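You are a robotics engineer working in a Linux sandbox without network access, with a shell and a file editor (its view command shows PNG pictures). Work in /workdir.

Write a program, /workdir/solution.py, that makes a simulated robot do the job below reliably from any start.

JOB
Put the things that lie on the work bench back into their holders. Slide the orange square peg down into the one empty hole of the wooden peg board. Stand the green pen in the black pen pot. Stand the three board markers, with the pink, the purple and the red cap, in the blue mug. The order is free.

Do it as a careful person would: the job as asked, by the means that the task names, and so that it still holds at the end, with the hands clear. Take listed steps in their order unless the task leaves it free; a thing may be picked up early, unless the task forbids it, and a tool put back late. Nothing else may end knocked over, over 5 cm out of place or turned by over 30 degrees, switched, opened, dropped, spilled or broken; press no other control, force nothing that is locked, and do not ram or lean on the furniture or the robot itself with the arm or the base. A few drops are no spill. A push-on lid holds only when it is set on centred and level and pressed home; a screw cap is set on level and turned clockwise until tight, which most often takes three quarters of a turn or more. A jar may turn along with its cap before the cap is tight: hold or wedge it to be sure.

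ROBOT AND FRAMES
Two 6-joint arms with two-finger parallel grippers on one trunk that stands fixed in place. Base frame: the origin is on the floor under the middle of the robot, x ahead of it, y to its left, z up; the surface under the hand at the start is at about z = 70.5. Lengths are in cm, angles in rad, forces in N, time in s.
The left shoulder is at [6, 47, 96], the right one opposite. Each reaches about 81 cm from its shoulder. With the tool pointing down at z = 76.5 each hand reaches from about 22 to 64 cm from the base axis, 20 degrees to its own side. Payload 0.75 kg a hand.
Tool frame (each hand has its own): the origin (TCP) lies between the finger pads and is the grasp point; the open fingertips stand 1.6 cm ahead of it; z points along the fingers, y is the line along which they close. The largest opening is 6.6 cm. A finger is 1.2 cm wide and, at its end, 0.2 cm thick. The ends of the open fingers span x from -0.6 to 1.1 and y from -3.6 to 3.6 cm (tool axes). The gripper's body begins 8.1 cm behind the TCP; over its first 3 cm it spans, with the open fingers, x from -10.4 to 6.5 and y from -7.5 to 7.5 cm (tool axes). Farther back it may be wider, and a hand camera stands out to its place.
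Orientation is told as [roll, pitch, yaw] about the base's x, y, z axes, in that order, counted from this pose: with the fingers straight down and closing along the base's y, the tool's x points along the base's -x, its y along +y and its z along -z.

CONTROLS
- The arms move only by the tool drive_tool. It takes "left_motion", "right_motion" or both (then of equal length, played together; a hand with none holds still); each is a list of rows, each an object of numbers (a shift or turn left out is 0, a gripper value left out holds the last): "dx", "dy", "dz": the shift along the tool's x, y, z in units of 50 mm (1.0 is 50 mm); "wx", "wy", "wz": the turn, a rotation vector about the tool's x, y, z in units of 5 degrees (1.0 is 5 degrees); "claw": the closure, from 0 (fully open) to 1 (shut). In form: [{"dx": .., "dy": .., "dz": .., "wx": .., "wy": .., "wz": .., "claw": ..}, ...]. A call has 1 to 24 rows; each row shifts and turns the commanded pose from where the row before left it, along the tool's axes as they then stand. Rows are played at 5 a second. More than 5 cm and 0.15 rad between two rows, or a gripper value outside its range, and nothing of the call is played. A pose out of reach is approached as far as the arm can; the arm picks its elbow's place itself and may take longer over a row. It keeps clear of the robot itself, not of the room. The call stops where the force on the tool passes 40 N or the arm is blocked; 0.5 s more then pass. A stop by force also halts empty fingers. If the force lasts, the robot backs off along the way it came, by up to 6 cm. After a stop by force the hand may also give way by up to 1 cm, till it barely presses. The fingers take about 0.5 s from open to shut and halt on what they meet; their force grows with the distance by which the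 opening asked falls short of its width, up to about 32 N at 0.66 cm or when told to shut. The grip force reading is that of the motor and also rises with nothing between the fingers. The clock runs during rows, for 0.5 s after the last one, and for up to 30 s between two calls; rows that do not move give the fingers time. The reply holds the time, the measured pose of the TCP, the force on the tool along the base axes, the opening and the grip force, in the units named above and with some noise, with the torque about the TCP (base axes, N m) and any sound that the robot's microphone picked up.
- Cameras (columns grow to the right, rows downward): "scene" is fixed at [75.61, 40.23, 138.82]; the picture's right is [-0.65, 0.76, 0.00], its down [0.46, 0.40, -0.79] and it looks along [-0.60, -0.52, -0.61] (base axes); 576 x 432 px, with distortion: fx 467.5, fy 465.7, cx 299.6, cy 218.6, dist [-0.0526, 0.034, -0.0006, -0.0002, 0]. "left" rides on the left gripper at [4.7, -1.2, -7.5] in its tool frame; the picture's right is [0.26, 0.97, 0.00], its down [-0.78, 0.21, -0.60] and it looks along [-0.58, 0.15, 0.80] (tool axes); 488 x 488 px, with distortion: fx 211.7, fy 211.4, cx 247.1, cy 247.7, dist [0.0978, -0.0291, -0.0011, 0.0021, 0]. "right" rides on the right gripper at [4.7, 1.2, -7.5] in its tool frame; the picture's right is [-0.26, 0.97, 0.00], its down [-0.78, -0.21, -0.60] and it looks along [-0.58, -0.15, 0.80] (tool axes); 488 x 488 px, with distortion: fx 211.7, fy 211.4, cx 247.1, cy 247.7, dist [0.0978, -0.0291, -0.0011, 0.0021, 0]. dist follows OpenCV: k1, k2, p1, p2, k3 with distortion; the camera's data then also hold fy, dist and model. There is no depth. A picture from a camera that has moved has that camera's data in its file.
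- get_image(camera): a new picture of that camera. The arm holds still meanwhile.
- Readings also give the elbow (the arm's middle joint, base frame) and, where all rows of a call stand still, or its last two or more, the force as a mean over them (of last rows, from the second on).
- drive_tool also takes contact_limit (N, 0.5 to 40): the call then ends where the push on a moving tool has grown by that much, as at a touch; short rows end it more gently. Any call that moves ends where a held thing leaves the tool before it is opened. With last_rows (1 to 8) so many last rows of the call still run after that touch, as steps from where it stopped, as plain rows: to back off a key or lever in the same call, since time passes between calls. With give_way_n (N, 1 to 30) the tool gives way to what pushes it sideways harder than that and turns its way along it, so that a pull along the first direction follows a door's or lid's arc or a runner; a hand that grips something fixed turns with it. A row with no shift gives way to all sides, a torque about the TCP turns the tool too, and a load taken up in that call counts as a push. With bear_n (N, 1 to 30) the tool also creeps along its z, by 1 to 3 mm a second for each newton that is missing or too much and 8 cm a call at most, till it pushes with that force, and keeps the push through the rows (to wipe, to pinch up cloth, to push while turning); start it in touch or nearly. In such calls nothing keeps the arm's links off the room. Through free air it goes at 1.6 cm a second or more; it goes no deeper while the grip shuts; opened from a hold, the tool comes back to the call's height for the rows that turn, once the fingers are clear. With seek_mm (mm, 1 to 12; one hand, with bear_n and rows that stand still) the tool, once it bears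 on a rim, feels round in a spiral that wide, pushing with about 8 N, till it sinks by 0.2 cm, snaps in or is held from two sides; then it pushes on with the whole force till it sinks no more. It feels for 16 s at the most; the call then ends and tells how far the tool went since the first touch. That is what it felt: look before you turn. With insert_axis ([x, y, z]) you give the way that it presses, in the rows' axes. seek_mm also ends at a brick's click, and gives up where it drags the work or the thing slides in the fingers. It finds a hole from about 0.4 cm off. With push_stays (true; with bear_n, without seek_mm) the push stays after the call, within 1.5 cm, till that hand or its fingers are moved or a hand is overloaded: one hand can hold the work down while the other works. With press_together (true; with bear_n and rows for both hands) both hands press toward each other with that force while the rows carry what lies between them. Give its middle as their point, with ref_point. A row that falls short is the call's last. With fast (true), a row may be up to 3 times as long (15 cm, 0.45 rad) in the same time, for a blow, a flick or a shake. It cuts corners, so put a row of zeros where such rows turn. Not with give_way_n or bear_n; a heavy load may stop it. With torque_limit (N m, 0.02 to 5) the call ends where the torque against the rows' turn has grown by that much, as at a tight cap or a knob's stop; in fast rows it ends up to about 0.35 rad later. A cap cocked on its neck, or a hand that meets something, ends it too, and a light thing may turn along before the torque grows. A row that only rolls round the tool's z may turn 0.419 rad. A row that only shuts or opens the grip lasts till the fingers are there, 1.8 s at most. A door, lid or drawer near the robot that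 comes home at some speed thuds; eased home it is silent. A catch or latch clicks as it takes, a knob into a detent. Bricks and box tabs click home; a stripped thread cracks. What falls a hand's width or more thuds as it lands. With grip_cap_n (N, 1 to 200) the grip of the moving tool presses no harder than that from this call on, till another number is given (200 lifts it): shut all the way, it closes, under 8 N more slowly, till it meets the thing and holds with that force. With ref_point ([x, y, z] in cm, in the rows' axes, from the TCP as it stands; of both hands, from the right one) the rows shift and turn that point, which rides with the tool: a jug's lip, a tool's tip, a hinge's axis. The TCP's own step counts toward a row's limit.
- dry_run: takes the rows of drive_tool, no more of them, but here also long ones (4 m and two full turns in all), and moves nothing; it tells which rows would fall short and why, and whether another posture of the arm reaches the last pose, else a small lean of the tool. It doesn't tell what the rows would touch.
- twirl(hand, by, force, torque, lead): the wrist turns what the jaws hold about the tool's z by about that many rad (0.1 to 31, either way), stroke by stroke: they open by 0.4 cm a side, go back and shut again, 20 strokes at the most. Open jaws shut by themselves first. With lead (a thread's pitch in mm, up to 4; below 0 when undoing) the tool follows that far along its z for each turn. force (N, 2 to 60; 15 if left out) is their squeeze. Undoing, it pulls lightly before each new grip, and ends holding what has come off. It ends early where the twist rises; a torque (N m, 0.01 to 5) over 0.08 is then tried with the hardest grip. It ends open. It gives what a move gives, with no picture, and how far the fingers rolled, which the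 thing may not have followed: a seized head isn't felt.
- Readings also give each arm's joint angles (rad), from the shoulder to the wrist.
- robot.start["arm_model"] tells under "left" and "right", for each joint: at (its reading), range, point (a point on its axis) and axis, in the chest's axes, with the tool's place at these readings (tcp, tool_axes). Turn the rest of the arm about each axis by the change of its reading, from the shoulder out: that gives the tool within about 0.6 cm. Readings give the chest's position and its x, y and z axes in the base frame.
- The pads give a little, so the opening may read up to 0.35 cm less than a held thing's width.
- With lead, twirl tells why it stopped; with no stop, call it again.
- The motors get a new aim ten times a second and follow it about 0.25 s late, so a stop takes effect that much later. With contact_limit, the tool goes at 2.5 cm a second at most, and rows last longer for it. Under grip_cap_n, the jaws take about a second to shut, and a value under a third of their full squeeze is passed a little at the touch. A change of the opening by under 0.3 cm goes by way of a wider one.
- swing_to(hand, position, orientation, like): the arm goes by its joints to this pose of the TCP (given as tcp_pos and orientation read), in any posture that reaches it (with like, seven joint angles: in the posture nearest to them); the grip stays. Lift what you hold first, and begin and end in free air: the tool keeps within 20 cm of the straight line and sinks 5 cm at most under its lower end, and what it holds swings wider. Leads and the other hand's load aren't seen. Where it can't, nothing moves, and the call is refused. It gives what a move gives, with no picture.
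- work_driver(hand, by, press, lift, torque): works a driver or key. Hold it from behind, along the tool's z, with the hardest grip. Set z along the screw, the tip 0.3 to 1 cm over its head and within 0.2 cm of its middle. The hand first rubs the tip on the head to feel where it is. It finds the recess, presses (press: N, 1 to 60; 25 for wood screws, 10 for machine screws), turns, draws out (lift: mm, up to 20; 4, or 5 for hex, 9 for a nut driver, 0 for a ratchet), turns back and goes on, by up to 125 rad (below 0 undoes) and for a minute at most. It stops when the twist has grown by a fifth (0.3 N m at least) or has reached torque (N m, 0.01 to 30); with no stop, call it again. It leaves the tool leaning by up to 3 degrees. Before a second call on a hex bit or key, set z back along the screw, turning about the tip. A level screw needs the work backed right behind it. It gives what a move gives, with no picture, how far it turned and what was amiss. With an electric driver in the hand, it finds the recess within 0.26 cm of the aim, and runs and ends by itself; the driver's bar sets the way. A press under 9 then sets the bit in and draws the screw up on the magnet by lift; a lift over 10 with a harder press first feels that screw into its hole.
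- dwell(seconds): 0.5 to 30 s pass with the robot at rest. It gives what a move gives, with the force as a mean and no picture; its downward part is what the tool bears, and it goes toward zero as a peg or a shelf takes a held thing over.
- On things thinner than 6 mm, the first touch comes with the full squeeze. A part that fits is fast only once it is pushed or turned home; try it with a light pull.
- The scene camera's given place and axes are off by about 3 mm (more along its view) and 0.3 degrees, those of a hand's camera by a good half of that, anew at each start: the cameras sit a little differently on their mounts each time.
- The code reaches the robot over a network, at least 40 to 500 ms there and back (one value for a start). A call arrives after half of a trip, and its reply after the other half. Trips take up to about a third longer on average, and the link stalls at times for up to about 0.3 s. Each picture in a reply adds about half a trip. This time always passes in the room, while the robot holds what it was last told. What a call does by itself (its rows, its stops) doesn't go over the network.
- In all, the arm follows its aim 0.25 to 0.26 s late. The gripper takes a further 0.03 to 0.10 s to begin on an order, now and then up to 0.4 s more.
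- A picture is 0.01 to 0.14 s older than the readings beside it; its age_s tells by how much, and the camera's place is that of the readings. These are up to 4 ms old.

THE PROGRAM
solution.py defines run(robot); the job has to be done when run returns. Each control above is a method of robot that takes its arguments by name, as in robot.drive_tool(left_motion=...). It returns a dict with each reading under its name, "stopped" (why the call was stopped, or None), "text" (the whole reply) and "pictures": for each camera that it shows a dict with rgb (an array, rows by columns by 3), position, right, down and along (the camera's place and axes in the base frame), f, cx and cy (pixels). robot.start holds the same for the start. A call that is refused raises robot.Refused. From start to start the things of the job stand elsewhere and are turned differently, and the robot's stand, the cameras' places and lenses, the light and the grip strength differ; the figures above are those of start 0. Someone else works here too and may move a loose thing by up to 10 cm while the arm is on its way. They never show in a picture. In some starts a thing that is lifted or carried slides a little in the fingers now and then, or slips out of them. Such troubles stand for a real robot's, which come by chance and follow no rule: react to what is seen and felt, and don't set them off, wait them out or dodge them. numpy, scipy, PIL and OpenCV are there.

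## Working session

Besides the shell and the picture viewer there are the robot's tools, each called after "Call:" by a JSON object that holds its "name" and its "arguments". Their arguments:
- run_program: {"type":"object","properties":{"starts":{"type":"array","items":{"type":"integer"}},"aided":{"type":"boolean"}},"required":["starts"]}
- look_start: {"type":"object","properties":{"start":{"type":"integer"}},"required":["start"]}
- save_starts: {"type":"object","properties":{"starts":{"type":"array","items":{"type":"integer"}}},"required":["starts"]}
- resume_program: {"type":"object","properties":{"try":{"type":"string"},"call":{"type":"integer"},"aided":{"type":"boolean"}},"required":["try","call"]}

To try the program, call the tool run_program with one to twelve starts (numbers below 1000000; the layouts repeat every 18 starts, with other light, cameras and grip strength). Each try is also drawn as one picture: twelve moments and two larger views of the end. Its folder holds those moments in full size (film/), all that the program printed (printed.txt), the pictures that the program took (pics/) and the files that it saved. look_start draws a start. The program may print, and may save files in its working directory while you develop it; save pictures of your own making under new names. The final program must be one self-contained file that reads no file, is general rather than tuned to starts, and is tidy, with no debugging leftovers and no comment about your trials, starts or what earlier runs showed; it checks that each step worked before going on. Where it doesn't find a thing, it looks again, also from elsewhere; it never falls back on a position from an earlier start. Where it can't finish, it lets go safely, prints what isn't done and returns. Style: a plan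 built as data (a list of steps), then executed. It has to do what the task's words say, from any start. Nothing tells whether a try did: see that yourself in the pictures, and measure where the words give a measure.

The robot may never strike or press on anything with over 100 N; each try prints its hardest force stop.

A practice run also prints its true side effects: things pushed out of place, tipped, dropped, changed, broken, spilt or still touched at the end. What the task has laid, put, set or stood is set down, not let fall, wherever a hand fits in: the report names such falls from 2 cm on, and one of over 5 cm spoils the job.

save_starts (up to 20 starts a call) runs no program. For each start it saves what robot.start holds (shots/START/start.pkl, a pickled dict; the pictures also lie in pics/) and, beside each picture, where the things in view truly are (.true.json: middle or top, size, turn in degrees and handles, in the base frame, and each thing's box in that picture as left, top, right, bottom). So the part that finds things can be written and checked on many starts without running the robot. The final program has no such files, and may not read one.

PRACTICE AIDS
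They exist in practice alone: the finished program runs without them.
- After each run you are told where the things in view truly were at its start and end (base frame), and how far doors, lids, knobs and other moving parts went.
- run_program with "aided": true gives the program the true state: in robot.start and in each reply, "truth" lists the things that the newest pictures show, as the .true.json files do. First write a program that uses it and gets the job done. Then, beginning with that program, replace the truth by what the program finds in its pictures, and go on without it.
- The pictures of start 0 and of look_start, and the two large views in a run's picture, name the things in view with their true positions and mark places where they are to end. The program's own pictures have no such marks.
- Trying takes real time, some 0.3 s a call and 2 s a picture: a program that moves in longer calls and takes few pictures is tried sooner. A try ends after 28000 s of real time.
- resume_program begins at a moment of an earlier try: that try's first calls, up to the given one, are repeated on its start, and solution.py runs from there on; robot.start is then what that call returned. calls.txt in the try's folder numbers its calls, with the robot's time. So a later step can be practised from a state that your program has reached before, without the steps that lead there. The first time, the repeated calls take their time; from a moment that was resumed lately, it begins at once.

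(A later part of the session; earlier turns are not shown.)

View /workdir/dev/a.png

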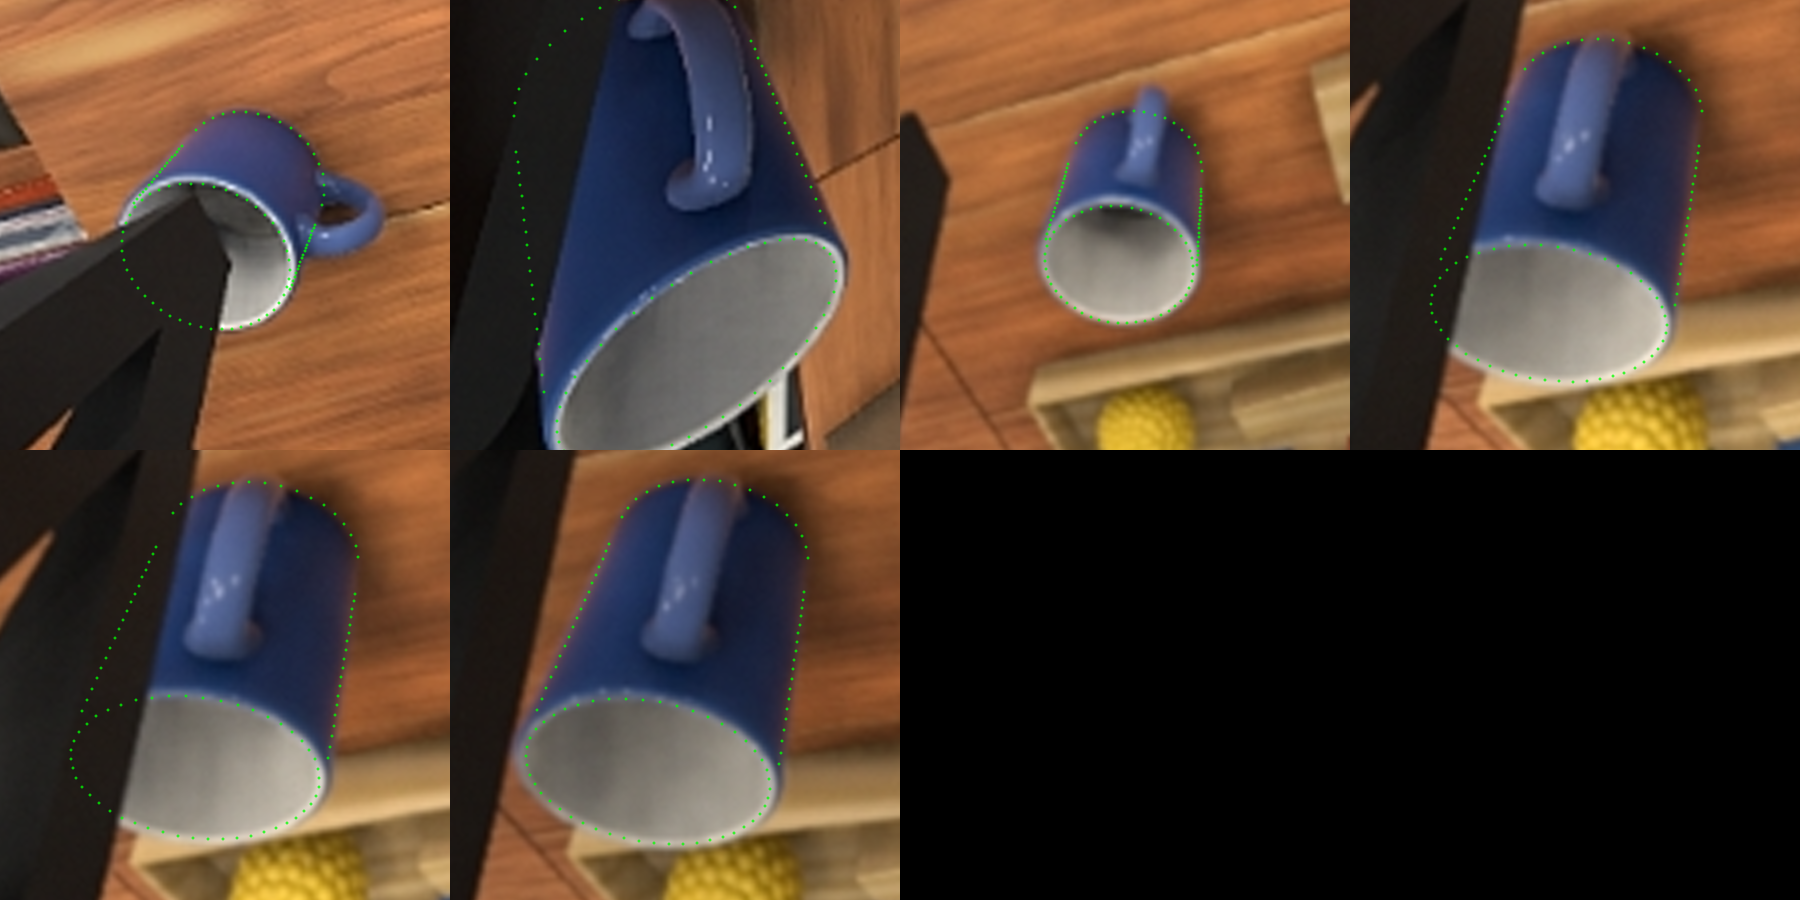

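```bash
cd /workdir && ls -la . src dev runs && cat src/a_geometry.py
```

```text
.:
total 68
drwxr-xr-x  8 agent agent  4096 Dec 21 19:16 .
drwxr-xr-x 22 root  root   4096 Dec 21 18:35 ..
drwxr-xr-x  2 agent agent  4096 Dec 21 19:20 dev
drwxr-xr-x  2 agent agent  4096 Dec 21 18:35 pics
drwxr-xr-x  6 agent agent  4096 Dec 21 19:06 runs
drwxr-xr-x 20 agent agent  4096 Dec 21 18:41 shots
-rw-r--r--  1 agent agent 30462 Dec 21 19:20 solution.py
drwxr-xr-x  2 agent agent  4096 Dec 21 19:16 src
drwxr-xr-x  3 agent agent  4096 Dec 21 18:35 start0

dev:
total 51072
drwxr-xr-x 2 agent agent    4096 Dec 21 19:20 .
drwxr-xr-x 8 agent agent    4096 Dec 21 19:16 ..
-rw-r--r-- 1 agent agent 1146208 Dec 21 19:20 a.png
-rw-r--r-- 1 agent agent    1382 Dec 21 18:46 base.py
-rwxr-xr-x 1 agent agent     148 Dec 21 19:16 build.sh
-rw-r--r-- 1 agent agent   37605 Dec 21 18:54 err3.pkl
-rw-r--r-- 1 agent agent   37605 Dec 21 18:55 err7.pkl
-rw-r--r-- 1 agent agent 2318470 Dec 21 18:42 hands.png
-rw-r--r-- 1 agent agent    1308 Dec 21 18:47 kin.py
-rw-r--r-- 1 agent agent     816 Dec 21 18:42 lst.py
-rw-r--r-- 1 agent agent 2385346 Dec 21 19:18 o0.png
-rw-r--r-- 1 agent agent 2322798 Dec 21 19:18 o1.png
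-rw-r--r-- 1 agent agent 2511930 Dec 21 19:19 o10.png
-rw-r--r-- 1 agent agent 2122255 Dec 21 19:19 o11.png
-rw-r--r-- 1 agent agent 2382794 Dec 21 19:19 o12.png
-rw-r--r-- 1 agent agent 2117727 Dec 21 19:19 o13.png
-rw-r--r-- 1 agent agent 2776197 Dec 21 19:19 o14.png
-rw-r--r-- 1 agent agent 2568241 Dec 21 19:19 o15.png
-rw-r--r-- 1 agent agent 2337287 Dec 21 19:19 o16.png
-rw-r--r-- 1 agent agent 2033562 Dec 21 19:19 o17.png
-rw-r--r-- 1 agent agent 2255099 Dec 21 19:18 o2.png
-rw-r--r-- 1 agent agent 2172690 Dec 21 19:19 o3.png
-rw-r--r-- 1 agent agent 2360449 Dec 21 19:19 o4.png
-rw-r--r-- 1 agent agent 2111776 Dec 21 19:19 o5.png
-rw-r--r-- 1 agent agent 2623339 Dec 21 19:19 o6.png
-rw-r--r-- 1 agent agent 2154975 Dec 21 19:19 o7.png
-rw-r--r-- 1 agent agent 2384092 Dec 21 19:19 o8.png
-rw-r--r-- 1 agent agent 2296622 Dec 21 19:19 o9.png
-rw-r--r-- 1 agent agent    2092 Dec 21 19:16 p1.py
-rw-r--r-- 1 agent agent     890 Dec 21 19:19 p2.py
-rw-r--r-- 1 agent agent    1013 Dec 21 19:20 p3.py
-rw-r--r-- 1 agent agent    4036 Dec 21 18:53 reg.py
-rw-r--r-- 1 agent agent 2199795 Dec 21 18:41 scene0.png
-rw-r--r-- 1 agent agent 2222880 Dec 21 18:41 scene1.png
-rw-r--r-- 1 agent agent 2249780 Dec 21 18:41 scene2.png
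-rw-r--r-- 1 agent agent   30462 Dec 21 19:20 sol.py
-rw-r--r-- 1 agent agent     381 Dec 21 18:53 t1.py
-rw-r--r-- 1 agent agent     874 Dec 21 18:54 t2.py
-rw-r--r-- 1 agent agent    1831 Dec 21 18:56 t3.py
-rw-r--r-- 1 agent agent    1185 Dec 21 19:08 t4.py
-rw-r--r-- 1 agent agent    1706 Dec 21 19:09 t5.py
-rw-r--r-- 1 agent agent    1630 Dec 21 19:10 t6.py
-rw-r--r-- 1 agent agent     833 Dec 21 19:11 t7.py

runs:
total 24
drwxr-xr-x 6 agent agent 4096 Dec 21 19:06 .
drwxr-xr-x 8 agent agent 4096 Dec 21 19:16 ..
drwxr-xr-x 4 agent agent 4096 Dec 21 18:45 002_start0
drwxr-xr-x 4 agent agent 4096 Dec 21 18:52 003_start3
drwxr-xr-x 4 agent agent 4096 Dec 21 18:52 003_start7
drwxr-xr-x 4 agent agent 4096 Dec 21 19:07 004_start0

src:
total 40
drwxr-xr-x 2 agent agent  4096 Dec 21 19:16 .
drwxr-xr-x 8 agent agent  4096 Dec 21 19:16 ..
-rw-r--r-- 1 agent agent  3454 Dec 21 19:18 a_geometry.py
-rw-r--r-- 1 agent agent 11832 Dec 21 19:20 b_pictures.py
-rw-r--r-- 1 agent agent 15176 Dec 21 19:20 c_models.py
"""Put a peg, a pen and three markers that lie on a work bench back into their holders.

All poses are 4 x 4 matrices, in cm, in the frame in which the scene camera sees the bench.
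The hands are tied to that frame by matching the bench's grain between their cameras and the
scene camera. Things are found by fitting models of them to the pictures.
"""
from dataclasses import dataclass, field
from functools import cached_property
from itertools import product

import cv2
import numpy as np
from scipy.ndimage import maximum_filter1d, median_filter, minimum_filter1d
from scipy.spatial import ConvexHull
from scipy.spatial.transform import Rotation

BENCH = 70.5
EX, EY, EZ = np.eye(3)
HANDS = ("left", "right")


class Trouble(Exception):
    """A step did not work out; the text tells how."""


# ---------------------------------------------------------------- geometry

def unit(v):
    return v / np.maximum(np.linalg.norm(v, axis=-1, keepdims=True), 1e-9)


def frame(rotation=None, origin=(0, 0, 0)):
    pose = np.eye(4)
    if rotation is not None:
        pose[:3, :3] = rotation
    pose[:3, 3] = origin
    return pose


def inverse(pose):
    return frame(pose[:3, :3].T, -pose[:3, 3] @ pose[:3, :3])


def carry(pose, points):
    return np.asarray(points, float) @ pose[:3, :3].T + pose[:3, 3]


def shifted(pose, by):
    return frame(pose[:3, :3], pose[:3, 3] + by)


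def spin(vector):
    return cv2.Rodrigues(np.asarray(vector, float))[0]


def spin_of(rotation):
    return Rotation.from_matrix(rotation).as_rotvec()


def twist(six):
    return frame(spin(six[3:]), six[:3])


def about_z(angle):
    c, s = np.cos(angle), np.sin(angle)
    return np.array([[c, -s, 0], [s, c, 0], [0, 0, 1]])


def about_y(angle):
    c, s = np.cos(angle), np.sin(angle)
    return np.array([[c, 0, s], [0, 1, 0], [-s, 0, c]])


def blend(start, end, share):
    turn = spin(share * spin_of(end[:3, :3] @ start[:3, :3].T))
    return frame(turn @ start[:3, :3], start[:3, 3] + share * (end[:3, 3] - start[:3, 3]))


def circle(count):
    angles = np.arange(count) * 2 * np.pi / count
    return np.stack([np.cos(angles), np.sin(angles), np.zeros(count)], -1)


def corners(xs, ys, zs):
    return np.array(list(product(xs, ys, zs)), float)


def drum(radius, low, high, sides=12):
    ring = circle(sides) * radius / np.cos(np.pi / sides)
    return np.vstack([ring + low * EZ, ring + high * EZ])


def segment_gap(points, start, end):
    along = end - start
    share = np.clip((points - start) @ along / (along @ along), 0, 1)
    return np.linalg.norm(points - start - share[..., None] * along, axis=-1)


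class Solid:
    """A convex body, kept as the planes of its faces."""

    def __init__(self, planes):
        self.planes = planes

    @classmethod
    def around(cls, points):
        return cls(np.unique(ConvexHull(points).equations.round(4), axis=0))

    def at(self, pose):
        return Solid(self.planes @ inverse(pose))

    def gap(self, points):
        return (points @ self.planes[:, :3].T + self.planes[:, 3]).max(-1)

    def hides(self, eye, points, grow):
        start = self.planes[:, :3] @ eye + self.planes[:, 3] - grow
        rate = (points - eye) @ self.planes[:, :3].T
        meet = -start / np.where(np.abs(rate) < 1e-9, 1e-9, rate)
        enter = np.where(rate <= -1e-9, meet, 0).max(-1)
        leave = np.where(rate > -1e-9, meet, 1).min(-1)
        return np.maximum(enter, 0) < np.minimum(leave, 1)
```

```bash
cd /workdir && cat src/b_pictures.py
```

```text
# ---------------------------------------------------------------- pictures

# Hues as (log red/green, log green/blue), counted from the hue of the bench's wood.
HUES = {"pink": (0.36, -0.55), "red": (0.55, -0.3), "purple": (-0.36, -0.9),
        "green": (-0.75, 0.0), "orange": (0.17, 0.45), "beige": (-0.26, -0.07),
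        "grey": (-0.41, -0.41)}
LAYERS = list(HUES) + ["blue", "white", "dark", "shade"]


def blur(image, sigma):
    return cv2.GaussianBlur(image, (0, 0), sigma)


def ramp(value, low, high):
    return np.clip((value - low) / (high - low), 0, 1)


class View:
    """A picture, its camera's pose and the parts of the robot that block the sight."""

    def __init__(self, picture, screens=(), slack=0.0):
        self.rgb = picture["rgb"].astype(np.float32)
        u, _, v = np.linalg.svd(np.array([picture[k] for k in ("right", "down", "along")]).T)
        self.pose = frame(u @ v, picture["position"])
        self.focal = np.array([picture["f"], picture.get("fy", picture["f"])])
        self.centre = np.array([picture["cx"], picture["cy"]])
        self.dist = np.array(picture.get("dist", np.zeros(5)), float)
        self.size = np.array(self.rgb.shape[1::-1])
        self.screens = list(screens)
        self.slack = slack
        self.wood_hue = None

    @property
    def eye(self):
        return self.pose[:3, 3]

    def project(self, points):
        local = (points - self.eye) @ self.pose[:3, :3]
        depth = np.maximum(local[..., 2], 1e-3)
        x, y = np.clip(local[..., 0] / depth, -2, 2), np.clip(local[..., 1] / depth, -2, 2)
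        k1, k2, p1, p2, k3 = self.dist
        r2 = x * x + y * y
        bounded = np.minimum(r2, 2.6)
        gain = 1 + bounded * (k1 + bounded * (k2 + bounded * k3))
        return np.stack([x * gain + 2 * p1 * x * y + p2 * (r2 + 2 * x * x),
                         y * gain + 2 * p2 * x * y + p1 * (r2 + 2 * y * y)],
                        -1) * self.focal + self.centre

    def rays(self, pixels):
        matrix = np.array([[self.focal[0], 0, self.centre[0]],
                           [0, self.focal[1], self.centre[1]], [0, 0, 1]])
        flat = cv2.undistortPoints(pixels.reshape(-1, 1, 2).astype(float), matrix, self.dist)[:, 0]
        return unit(np.c_[flat, np.ones(len(flat))]) @ self.pose[:3, :3].T

    def on_level(self, pixels, height):
        rays = self.rays(pixels)
        return self.eye + rays * ((height - self.eye[2]) / np.minimum(rays[:, 2:], -0.05))

    def within(self, pixels, border=2):
        return ((pixels > border) & (pixels < self.size - 1 - border)).all(-1)

    def sees(self, points, others=(), grow=0.2):
        seen = self.within(self.project(points))
        for solid in (*self.screens, *others):
            seen &= ~solid.hides(self.eye, points, grow)
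        return seen

    def tones(self, sigma):
        logs = np.log(blur(self.rgb, sigma) + 6)
        return (logs[..., 0] - logs[..., 1], logs[..., 1] - logs[..., 2],
                (logs[..., 0] + logs[..., 1]) / 2)

    @cached_property
    def open_area(self):
        grid = np.stack(np.meshgrid(*(np.arange(3, n - 3, 6) for n in self.size)), -1)
        seen = self.sees(self.on_level(grid, BENCH), grow=0.4).reshape(grid.shape[:2])
        return cv2.resize(seen.astype(np.float32), tuple(self.size)) > 0.99

    @cached_property
    def wood(self):
        """Where the picture shows the bench's wood."""
        a, b, light = self.tones(1.0)
        brown = (a > 0.2) & (b > 0.15) & (a < 0.9) & (b < 0.9) & (light > 3.5) & self.open_area
        if brown.sum() < 500:
            return np.zeros(a.shape, bool)
        a, b = a / np.median(a[brown]), b / np.median(b[brown])
        mask = (a > 0.5) & (a < 1.6) & (b > 0.35) & (b < 1.65) & self.open_area
        mask = cv2.morphologyEx(mask.astype(np.uint8), cv2.MORPH_CLOSE, np.ones((3, 3)))
        return cv2.erode(mask, np.ones((5, 5)), borderValue=0) > 0

    def hue_of_wood(self):
        a, b, _ = self.tones(1.0)
        return np.array([np.median(a[self.wood]), np.median(b[self.wood])])

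    def of_wood_nearby(self, image):
        """The value that the image has on the wood around each pixel."""
        weight = self.wood.astype(np.float32)
        usual = np.median(image[self.wood] if self.wood.any() else image)
        total, weight = (cv2.resize(v, None, fx=1 / 8, fy=1 / 8, interpolation=cv2.INTER_AREA)
                         for v in (image * weight, weight))
        wide = (blur(total, 4) + 0.02 * usual) / (blur(weight, 4) + 0.02)
        filled = (total + 0.1 * wide) / (weight + 0.1)
        return cv2.resize(blur(median_filter(filled, 11), 1), tuple(self.size))

    @cached_property
    def layers(self):
        """For each name in LAYERS, how much each pixel looks like it."""
        a, b, light = self.tones(0.6)
        hue = self.hue_of_wood() if self.wood_hue is None else self.wood_hue
        a, b = a - np.float32(hue[0]), b - np.float32(hue[1])
        glare_a, glare_b = (np.clip(self.of_wood_nearby(v), -0.2, 0.2) for v in (a, b))
        light = light - self.of_wood_nearby(light)
        x, y = a - glare_a, b - glare_b
        found = {}
        for name, (p, q) in HUES.items():
            if name not in ("orange", "beige"):
                p, q = p - glare_a, q - glare_b
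            norm = np.hypot(p, q)
            along, across = (x * p + y * q) / norm ** 2, (x * q - y * p) / norm
            width = 0.08 + 0.15 * norm * np.clip(along, 0, 2)
            found[name] = ramp(along, 0.15, 0.85) * np.exp(-(across / width) ** 4)
            if name in ("grey", "beige"):
                found[name] *= ramp(along, 1.8, 1.4)
        found["purple"] *= ramp(b, -0.45, -0.7)
        found["blue"] = ramp(b, -0.42, -0.65) * ramp(a, 0.1, -0.1)
        found["pink"] *= ramp(a, -0.05, 0.12)
        found["beige"] *= ramp(light, -0.9, -0.4)
        found["white"] = found["grey"] * ramp(light, -0.7, -0.1)
        found["dark"] = (ramp(light, -0.05, -0.65) * ramp(x + y, 0.05, -0.25)
                         * ramp(np.maximum(-a - b, 2.5 * np.abs(a - b)), 1.3, 1.0))
        found["shade"] = ramp(light, 0.3, -0.5)
        return np.stack([found[name] for name in LAYERS]).astype(np.float32)

    def read(self, pixels, layer=None):
        """The values of layers, or else the colours, at a table of pixels."""
        pixels = np.clip(pixels, 0, self.size - 1).astype(np.float32)
        if layer is None:
            return cv2.remap(self.rgb, pixels, None, cv2.INTER_LINEAR)
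        pixels[..., 1] += layer * self.size[1]
        return cv2.remap(self.layers.reshape(-1, self.size[0]), pixels, None, cv2.INTER_LINEAR)


class GrainMap:
    """The bench's grain seen from above; tells where a hand's camera truly is."""

    CELL, CORNER, SHAPE, SCALES = 0.15, np.array([12.0, -57.0]), (440, 760), (0.45, 0.18)

    def __init__(self, view):
        cells = np.stack(np.indices(self.SHAPE), -1) * self.CELL + self.CORNER
        self.grid = np.dstack([cells, np.full(self.SHAPE, BENCH)]).astype(np.float32)
        light, valid = self.flatten(view)
        self.bare = valid
        self.levels = []
        for scale in self.SCALES:
            grain, weight = self.band(light, valid, scale)
            self.levels.append(np.dstack([grain, *np.gradient(grain, self.CELL),
                                          cv2.erode(weight, np.ones((3, 3)))]))

    def flatten(self, view):
        offset = self.grid - view.eye
        distance = np.linalg.norm(offset, axis=-1)
        u, v = np.moveaxis(view.project(self.grid).astype(np.float32), -1, 0)
        light = np.where(self.CELL * view.focal[0] / distance > 1.8,
                         cv2.remap(view.tones(1.2)[2], u, v, cv2.INTER_LINEAR),
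                         cv2.remap(view.tones(0.3)[2], u, v, cv2.INTER_LINEAR))
        valid = cv2.remap(view.wood.astype(np.uint8), u, v, cv2.INTER_NEAREST) > 0
        valid &= offset @ view.pose[:3, 2] > 0.4 * distance
        valid &= distance ** 2 < 0.55 * (view.eye[2] - BENCH) * view.focal[0]
        return light, valid

    def band(self, light, valid, scale):
        weight, sigma = valid.astype(np.float32), scale / self.CELL

        def mean(image, width):
            return blur(image * weight, width) / (blur(weight, width) + 1e-4)

        grain = mean(light, sigma) - mean(light, 3 * sigma)
        weight = weight * (blur(weight, sigma) > 0.85)
        return grain * weight / (np.sqrt(mean(grain ** 2, 8 * sigma)) + 0.008), weight

    def look_up(self, level, x, y):
        u, v = ((np.atleast_2d(c) - o) / self.CELL for c, o in zip((y, x), self.CORNER[::-1]))
        return cv2.remap(self.levels[level], u.astype(np.float32), v.astype(np.float32),
                         cv2.INTER_LINEAR).reshape(x.shape + (4,))

    def samples(self, view, flat, level, count):
        grain, weight = self.band(*flat, self.SCALES[level])
        chosen = np.random.default_rng(0).permutation(np.flatnonzero(weight))[:count]
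        return carry(inverse(view.pose), self.grid.reshape(-1, 3)[chosen]), grain.ravel()[chosen]

    def align(self, level, rays, grain, pose, guess, rounds):
        """Gives the pose, how well the grain matches, on how many samples, and the pose's weight."""
        prior = np.diag([10.0] * 3 + [1000.0] * 3)
        for _ in range(rounds):
            reach = rays @ pose[:3, :3].T
            reach *= (BENCH - pose[2, 3]) / np.minimum(reach[:, 2:], -1e-3)
            known = self.look_up(level, *(reach + pose[:3, 3]).T[:2])
            used, miss = known[:, 3] > 0.99, grain - known[:, 0]
            slope = np.c_[known[:, 1:3], -(known[:, 1:3] * reach[:, :2]).sum(1) / reach[:, 2]]
            jacobian = np.c_[slope, np.cross(reach, slope)]
            weighted = jacobian.T * (used / (1 + miss ** 2))
            weight = weighted @ jacobian
            pull = np.r_[guess[:3, 3] - pose[:3, 3], spin_of(guess[:3, :3] @ pose[:3, :3].T)]
            step = 1.5 * np.linalg.solve(weight + prior, weighted @ miss + prior @ pull)
            pose = frame(spin(step[3:]) @ pose[:3, :3], pose[:3, 3] + step[:3])
        a, b = grain[used], known[used, 0]
        return pose, a @ b / np.sqrt((a @ a) * (b @ b) + 1e-9), used.sum(), weight

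    def locate(self, view, span):
        """The camera's pose and its weight, sought within span degrees of the view's; or None."""
        guess = view.pose
        flat = self.flatten(view)
        rays, grain = self.samples(view, flat, 0, 3000)
        if len(grain) < 1500:
            return None
        tilts = np.radians(np.arange(-span, span + 1))
        turns = Rotation.from_rotvec(corners(tilts, tilts, tilts[::2])).as_matrix()
        reach = np.einsum("kij,nj->ikn", turns, rays[:700] @ guess[:3, :3].T, optimize=True)
        reach *= (BENCH - guess[2, 3]) / np.minimum(reach[2], -1e-3)
        known = self.look_up(0, reach[0] + guess[0, 3], reach[1] + guess[1, 3])[..., 0]
        scores = known @ grain[:700] / np.sqrt((known ** 2).sum(1) + 30)
        tries = [self.align(0, rays, grain, frame(turns[i] @ guess[:3, :3], guess[:3, 3]), guess, 12)
                 for i in np.argsort(-scores)[:span]]
        view.pose = max(tries, key=lambda found: found[1] * np.sqrt(found[2]))[0]
        rays, grain = self.samples(view, self.flatten(view), 1, 20000)
        pose, match, count, weight = view.pose, 0, 0, None
        if len(grain) > 1500:
            pose, match, count, weight = self.align(1, rays, grain, view.pose, guess, 15)
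        view.pose = guess
        return (pose, weight) if match > 0.6 and count > 2500 else None

    def is_bare(self, points):
        """The share of these points that lie over plain bench."""
        cells = ((points[:, :2] - self.CORNER) / self.CELL).astype(int)
        cells = np.clip(cells, 0, np.array(self.SHAPE) - 1)
        return self.bare[cells[:, 0], cells[:, 1]].mean()
```

```bash
cd /workdir && cat src/c_models.py
```

```text
# ---------------------------------------------------------------- models of the things

OUTLINE, MARK, WIRE = range(3)
LYING = about_y(np.pi / 2)


class Model:
    """Edges and coloured spots by which a thing is known, and the room it takes."""

    def __init__(self, anchor, stances, symmetry=1):
        self.anchor = anchor        # a colour and the place on the thing where it shows
        self.stances = stances      # the ways it can rest on the bench
        self.symmetry = symmetry    # how often it repeats in a full turn; 0 if round
        self.edges = np.zeros((0, 15))
        self.spots = np.zeros((0, 5))
        self.solids = []

    def edge(self, kind, colour, points, tangent, normal=EZ, other=EZ, radius=0.0):
        columns = [np.broadcast_to(v, points.shape) for v in (points, tangent, normal, other)]
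        tail = np.tile([radius, kind, LAYERS.index(colour)], (len(points), 1))
        self.edges = np.vstack([self.edges, np.hstack(columns + [tail])])

    def wire(self, colour, points, tangent, radius):
        for sign in (1, -1):
            self.edge(WIRE, colour, points, sign * tangent, radius=radius)

    def tube(self, colour, radius, low, high, step=0.4):
        self.wire(colour, np.arange(low + step / 2, high, step)[:, None] * EZ, EZ, radius)

    def end(self, colour, radius, height, facing, kind=OUTLINE, count=20):
        ring = circle(count)
        self.edge(kind, colour, ring * radius + height * EZ, np.cross(EZ, ring), ring, facing * EZ)

    def box(self, colour, half, step):
        for axis, a, b in product(range(3), (1, -1), (1, -1)):
            along, first, second = np.roll(np.eye(3), -axis, 0)
            length = half[axis] - 0.15
            places = np.linspace(-length, length, int(2 * length / step) + 2)[:, None] * along
            self.edge(OUTLINE, colour, places + (a * first + b * second) * half, along,
                      a * first, b * second)

    def panel(self, colour, centre, half, step):
        for out in circle(4):
            along = np.cross(EZ, out)
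            length = np.abs(along) @ half - 0.2
            places = np.linspace(-length, length, int(2 * length / step) + 2)[:, None] * along
            self.edge(MARK, colour, places + out * half + centre, along, EZ, out)

    def spot(self, colour, weight, points):
        points = np.atleast_2d(points)
        tail = np.tile([LAYERS.index(colour), weight / len(points)], (len(points), 1))
        self.spots = np.vstack([self.spots, np.hstack([points, tail])])

    def seen_edges(self, pose, view, others):
        """Points on the edges in sight, their outward directions and their colours."""
        points, tangent, normal, other = np.split(self.edges[:, :12], 4, 1)
        radius, kind, layer = self.edges[:, 12:].T
        sight = unit(points - carry(inverse(pose), view.eye))
        side = np.cross(tangent, sight)
        first, second = (normal * sight).sum(1) < -0.02, (other * sight).sum(1) < -0.02
        shown = np.select([kind == OUTLINE, kind == MARK],
                          [first != second, (normal * sight).sum(1) < -0.25], True)
        shown &= np.linalg.norm(side, axis=1) > 0.12
        hint = np.where((kind == MARK)[:, None], other, normal + other)
        side = unit(side) * np.where(kind == WIRE, 1, np.sign((side * hint).sum(1)))[:, None]
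        points = carry(pose, points + side * radius[:, None])[shown]
        seen = view.sees(points, others)
        return (points[seen], (side[shown] @ pose[:3, :3].T)[seen], layer[shown][seen].astype(int),
                seen.mean() if len(seen) else 0.0)


def rod_model(anchor, length, radius, grips):
    """A long thing along its z. grips: (end that goes down, distance from the other end, cost)."""
    model = Model(anchor, [frame(LYING, (0, 0, BENCH + radius))])
    model.length, model.radius, model.grips, model.square = length, radius, grips, False
    model.solids = [Solid.around(drum(radius, -length / 2, length / 2, 8))]
    return model


def marker_model(colour):
    model = rod_model((colour, 5 * EZ), 14.25, 0.87, [(1, 2.0, 0.0), (1, 2.8, 0.3), (-1, 2.2, 1.2)])
    model.tube("white", 0.85, -6.5, 2.8)
    model.tube(colour, 0.9, 3.0, 7.0, 0.3)
    model.end(colour, 0.85, 7.1, 1)
    model.end(colour, 0.88, 2.9, -1, MARK)
    model.end("white", 0.85, -6.6, -1, MARK)
    model.spot("white", 0.5, corners([0], [-0.3, 0.3], np.linspace(-6, 2.3, 6)))
    model.spot(colour, 0.5, corners([0], [0], [3.6, 5, 6.4]))
    model.spot(colour, -0.3, corners([0], [0], [0.5, 1.8, 8.2]))
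    model.spot(colour, -0.3, corners([0], [-1.7, 1.7], [4, 6]))
    model.spot("white", -0.3, corners([0], [-1.7, 1.7], [-5, -2, 1]))
    return model


def pen_model():
    model = rod_model(("green", 2 * EZ), 14.2, 0.5, [(-1, 2.2, 0.0), (-1, 2.9, 0.3), (1, 3.0, 0.8)])
    model.tube("green", 0.5, -1.9, 5.9, 0.3)
    model.tube("dark", 0.45, -5.0, -2.1)
    model.end("green", 0.48, -2.0, -1, MARK)
    model.end("green", 0.45, 6.0, 1, MARK)
    model.spot("green", 0.75, corners([0], [0], np.linspace(-1.5, 5.5, 8)))
    model.spot("dark", 0.25, corners([0], [0], [-4.6, -3.7, -2.8]))
    model.spot("green", -0.3, corners([0], [0], [-4, -3, 7]))
    model.spot("green", -0.7, corners([0], [-1.4, 1.4], [-1, 2, 5]))
    return model


def peg_model():
    model = rod_model(("orange", 0 * EZ), 7.5, 1.1, [(1, 2.2, 0.0), (-1, 2.2, 0.0)])
    model.stances.insert(0, frame(None, (0, 0, BENCH + 3.75)))
    model.square, model.symmetry = True, 2
    model.box("orange", np.array([1.1, 1.1, 3.75]), 0.3)
    model.spot("orange", 1.0, corners([-0.6, 0.6], [-0.6, 0.6], [-3.2, -1, 1, 2.6]))
    model.spot("orange", -0.6, corners([0], [0], [-6, 6]))
    model.solids = [Solid.around(corners([-1.1, 1.1], [-1.1, 1.1], [-3.75, 3.75]))]
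    return model


def cup_model(anchor, radius, height, floor, inner):
    model = Model(anchor, [frame(None, (0, 0, BENCH))], 0)
    model.radius, model.height, model.floor, model.inner = radius, height, floor, inner
    model.solids = [Solid.around(drum(radius, 0, height, 16))]
    return model


def mug_model():
    model = cup_model(("grey", 9.5 * EZ), 3.9, 9.5, 1.0, 3.45)
    ring = circle(48)
    model.tube("blue", 3.88, 0.8, 8.5)
    model.end("blue", 3.8, 0.2, -1, count=40)
    model.edge(MARK, "grey", ring * 3.68 + 9.5 * EZ, np.cross(EZ, ring), EZ, ring)
    model.spot("grey", 0.7, circle(12) * 3.3 + 9.5 * EZ)
    model.spot("grey", -0.5, circle(12) * 4.5 + 9.5 * EZ)
    model.spot("blue", 0.7, circle(8) * 2.6 + 1.0 * EZ)
    model.handle = Solid.around(corners([3, 7.8], [-0.9, 0.9], [1.5, 9.0]))
    return model


def pot_model():
    model = cup_model(("grey", 0.7 * EZ), 4.0, 9.8, 0.7, 3.6)
    ring = circle(48)
    model.wire("dark", ring * 3.82 + 9.6 * EZ, np.cross(EZ, ring), 0.2)
    model.end("dark", 3.95, 0.1, -1, count=48)
    model.end("dark", 3.95, 0.7, 1, count=48)
    model.spot("dark", 0.7, circle(12) * 3.1 + 0.6 * EZ)
    model.spot("dark", 0.5, circle(24) * 3.82 + 9.6 * EZ)
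    model.spot("dark", -0.7, circle(12) * 5.0 + 0.4 * EZ)
    return model


BOARD_TOP, HOLE_FLOOR, HOLE_HALF, HOLE_PITCH = 3.4, 0.8, 1.25, 5.5


def board_model(empty=None):
    """The peg board; empty is the place of the empty hole along the board's y."""
    model = Model(("beige", BOARD_TOP * EZ + 2.5 * EX), [frame(None, (0, 0, BENCH))], 2)
    model.panel("beige", BOARD_TOP * EZ, np.array([3.45, 8.95, 0]), 0.6)
    model.spot("beige", 1.0, corners([-2.6, 2.6], np.linspace(-8, 8, 7), [BOARD_TOP]))
    model.spot("beige", -0.6, corners([-4.5, 4.5], [-7, 0, 7], [BOARD_TOP]))
    model.spot("beige", -0.4, corners([-2, 2], [-10, 10], [BOARD_TOP]))
    model.solids = [Solid.around(corners([-3.5, 3.5], [-9, 9], [0, BOARD_TOP]))]
    model.empty, model.pegs = empty, []
    for place in (-HOLE_PITCH, 0.0, HOLE_PITCH):
        if place == empty:
            model.panel("shade", (0, place, BOARD_TOP), HOLE_HALF * (EX + EY), 0.15)
        elif empty is not None:
            model.pegs.append(Solid.around(
                corners([-1.2, 1.2], [place - 1.2, place + 1.2], [BOARD_TOP, HOLE_FLOOR + 7.5])))
    model.solids += model.pegs
    return model


# ---------------------------------------------------------------- fitting models to pictures

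@dataclass
class Fit:
    pose: np.ndarray
    support: float      # how well the edges in sight agree with the pictures, 0 to 1
    seen: float         # the largest share of the edges that one picture has in sight

    @property
    def good(self):
        return self.support > 0.5 and self.seen > 0.3


def freedom(shifts, turns):
    """Rows of (shift, turn) in which a pose may change; their lengths are the expected sizes."""
    return np.array([np.r_[s, 0, 0, 0] for s in shifts] + [np.r_[0, 0, 0, t] for t in turns])


def on_bench(model, size):
    return freedom([size * EX, size * EY], [size * 0.3 * EZ] if model.symmetry else [])


def edge_profiles(view, pixels, normals, layer, window):
    """Places along each edge point's normal; how sharply the picture changes there, and how
    well the change fits the edge's colour."""
    step = max(0.5, window / 12)
    half, wide = int(np.ceil(window / step)), 5
    places = np.arange(-half - wide, half + wide + 1) * step
    line = pixels[:, None] + places[:, None] * normals[:, None]
    colours, values = view.read(line), view.read(line, layer[:, None])
    inner, outer = colours[:, wide - 2:-wide - 2], colours[:, wide + 2:2 - wide]
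    change = np.linalg.norm(inner - outer, axis=-1) / ((inner + outer).mean(-1) / 2 + 60)
    inside = maximum_filter1d(values, wide, 1)[:, 2:2 * half + 3]
    outside = minimum_filter1d(values, wide, 1)[:, -2 * half - 3:-2]
    return places[wide:-wide], change, ramp(inside - outside, 0.05, 0.5)


def edge_offsets(view, pixels, normals, layer, window):
    """For each edge point: how far along its normal the picture's edge lies, and how sure."""
    places, change, fitting = edge_profiles(view, pixels, normals, layer, window)
    response = change * (0.08 + fitting)
    peak = np.argmax(response * np.exp(-(places / window) ** 2), 1)
    rows = np.arange(len(peak))
    near = np.abs(np.arange(len(places)) - peak[:, None]) <= 3
    near = near * np.maximum(response - 0.6 * response[rows, peak][:, None], 0)
    trust = ramp(change[rows, peak], 0.04, 0.2) * (0.2 + 0.8 * fitting[rows, peak])
    return near @ places / (near.sum(1) + 1e-9), trust


def edge_pixels(view, points, outward):
    pixels = view.project(points)
    across = (view.project(points + 0.01 * outward) - pixels) / 0.01
    return pixels, unit(across), np.linalg.norm(across, axis=1)


def judge(model, pose, views, others):
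    total = count = seen = 0.0
    for view in views:
        points, outward, layer, share = model.seen_edges(pose, view, others)
        if len(points) < 6:
            continue
        pixels, normals, scale = edge_pixels(view, points, outward)
        _, change, fitting = edge_profiles(view, pixels, normals, layer,
                                           np.clip(0.08 * np.median(scale), 0.5, 2))
        total += (ramp(change, 0.04, 0.16) * (0.25 + 0.75 * fitting)).max(1).sum()
        count += len(points)
        seen = max(seen, share)
    return Fit(pose, total / max(count, 12), seen)


def refine(model, guess, views, moves, reach, others=(), pivot=None):
    """Fits the model's edges to the views, changing the guess only by the given moves."""
    free = len(moves)
    pivot = guess[:3, 3] if pivot is None else pivot
    state, pose = np.zeros(free + 3 * len(views)), guess
    for span in np.r_[np.geomspace(reach, 0.15, 7), 0.15, 0.15]:
        weight, pull = np.eye(len(state)), -state
        for index, view in enumerate(views):
            points, outward, layer, _ = model.seen_edges(pose, view, others)
            if len(points) < 6:
                continue
            pixels, normals, scale = edge_pixels(view, points, outward)
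            own = slice(free + 3 * index, free + 3 * index + 3)
            jacobian = np.zeros((len(points), len(state)))
            lever = points - pivot - state[:free] @ moves[:, :3]
            jacobian[:, :free] = scale[:, None] * np.c_[outward, np.cross(lever, outward)] @ moves.T
            # Each picture may show the thing a little too fat and a little shifted.
            jacobian[:, own] = np.c_[np.full(len(points), 0.4), view.slack * scale[:, None] * normals]
            pixels = pixels + normals * (jacobian[:, own] @ state[own])[:, None]
            window = np.clip(span * np.median(scale), 2.5, 40)
            offset, trust = edge_offsets(view, pixels, normals, layer, window)
            trust = trust / (1 + (offset / (0.4 * window)) ** 2)
            weighted = jacobian.T * trust * 60 / max(len(points), 40)
            weight += weighted @ jacobian
            pull = pull + weighted @ offset
        state = state + np.linalg.solve(weight, pull)
        change = state[:free] @ moves
        pose = frame(None, pivot) @ twist(change) @ frame(None, -pivot) @ guess
    return judge(model, pose, views, others)


def spot_scores(model, rotations, places, view):
    pixels = view.project(np.einsum("hij,nj->hni", rotations, model.spots[:, :3]) + places[:, None])
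    values = view.read(pixels, model.spots[:, 3].astype(int)) * view.within(pixels)
    return values @ model.spots[:, 4]


def search(model, view, allowed, others=(), tries=6):
    """Fits of the model resting on the bench at an allowed place, the best first."""
    colour, spot = model.anchor
    strength = view.layers[LAYERS.index(colour)] * view.open_area
    pixels = np.argwhere(strength > 0.35)[:, ::-1]
    if not len(pixels):
        return []
    yaws = np.arange(0, 2 * np.pi / model.symmetry, np.pi / 24) if model.symmetry else [0.0]
    fits = []
    for stance in model.stances:
        anchors = view.on_level(pixels, carry(stance, spot)[2])
        anchors = anchors[allowed(anchors)]
        anchors = np.unique(np.round(anchors / 0.5), axis=0)[:, :2] * 0.5
        anchors = np.c_[anchors, np.full(len(anchors), carry(stance, spot)[2])]
        anchors = np.random.default_rng(0).permutation(anchors)[:30000 // len(yaws)]
        if not len(anchors):
            continue
        rotations = np.repeat([about_z(yaw) @ stance[:3, :3] for yaw in yaws], len(anchors), 0)
        places = np.tile(anchors, (len(yaws), 1)) - rotations @ spot
        scores = spot_scores(model, rotations, places, view)
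        for _ in range(tries):
            best = np.argmax(scores)
            if scores[best] < 0.3:
                break
            for turn in (0, 0.5, -0.5) if len(model.stances) > 1 and stance[2, 2] > 0.5 else (0,):
                guess = frame(about_z(turn) @ rotations[best], places[best])
                fit = refine(model, guess, [view], on_bench(model, 2.0), 1.0, others)
                if fit.good and allowed(fit.pose[:3, 3]):
                    fill = spot_scores(model, fit.pose[None, :3, :3], fit.pose[None, :3, 3], view)
                    fits.append((fit.support + 0.5 * fill[0], fit))
            scores[np.linalg.norm(places - places[best], axis=1) < 1.5] = 0
    return [fit for _, fit in sorted(fits, key=lambda pair: -pair[0])]
```

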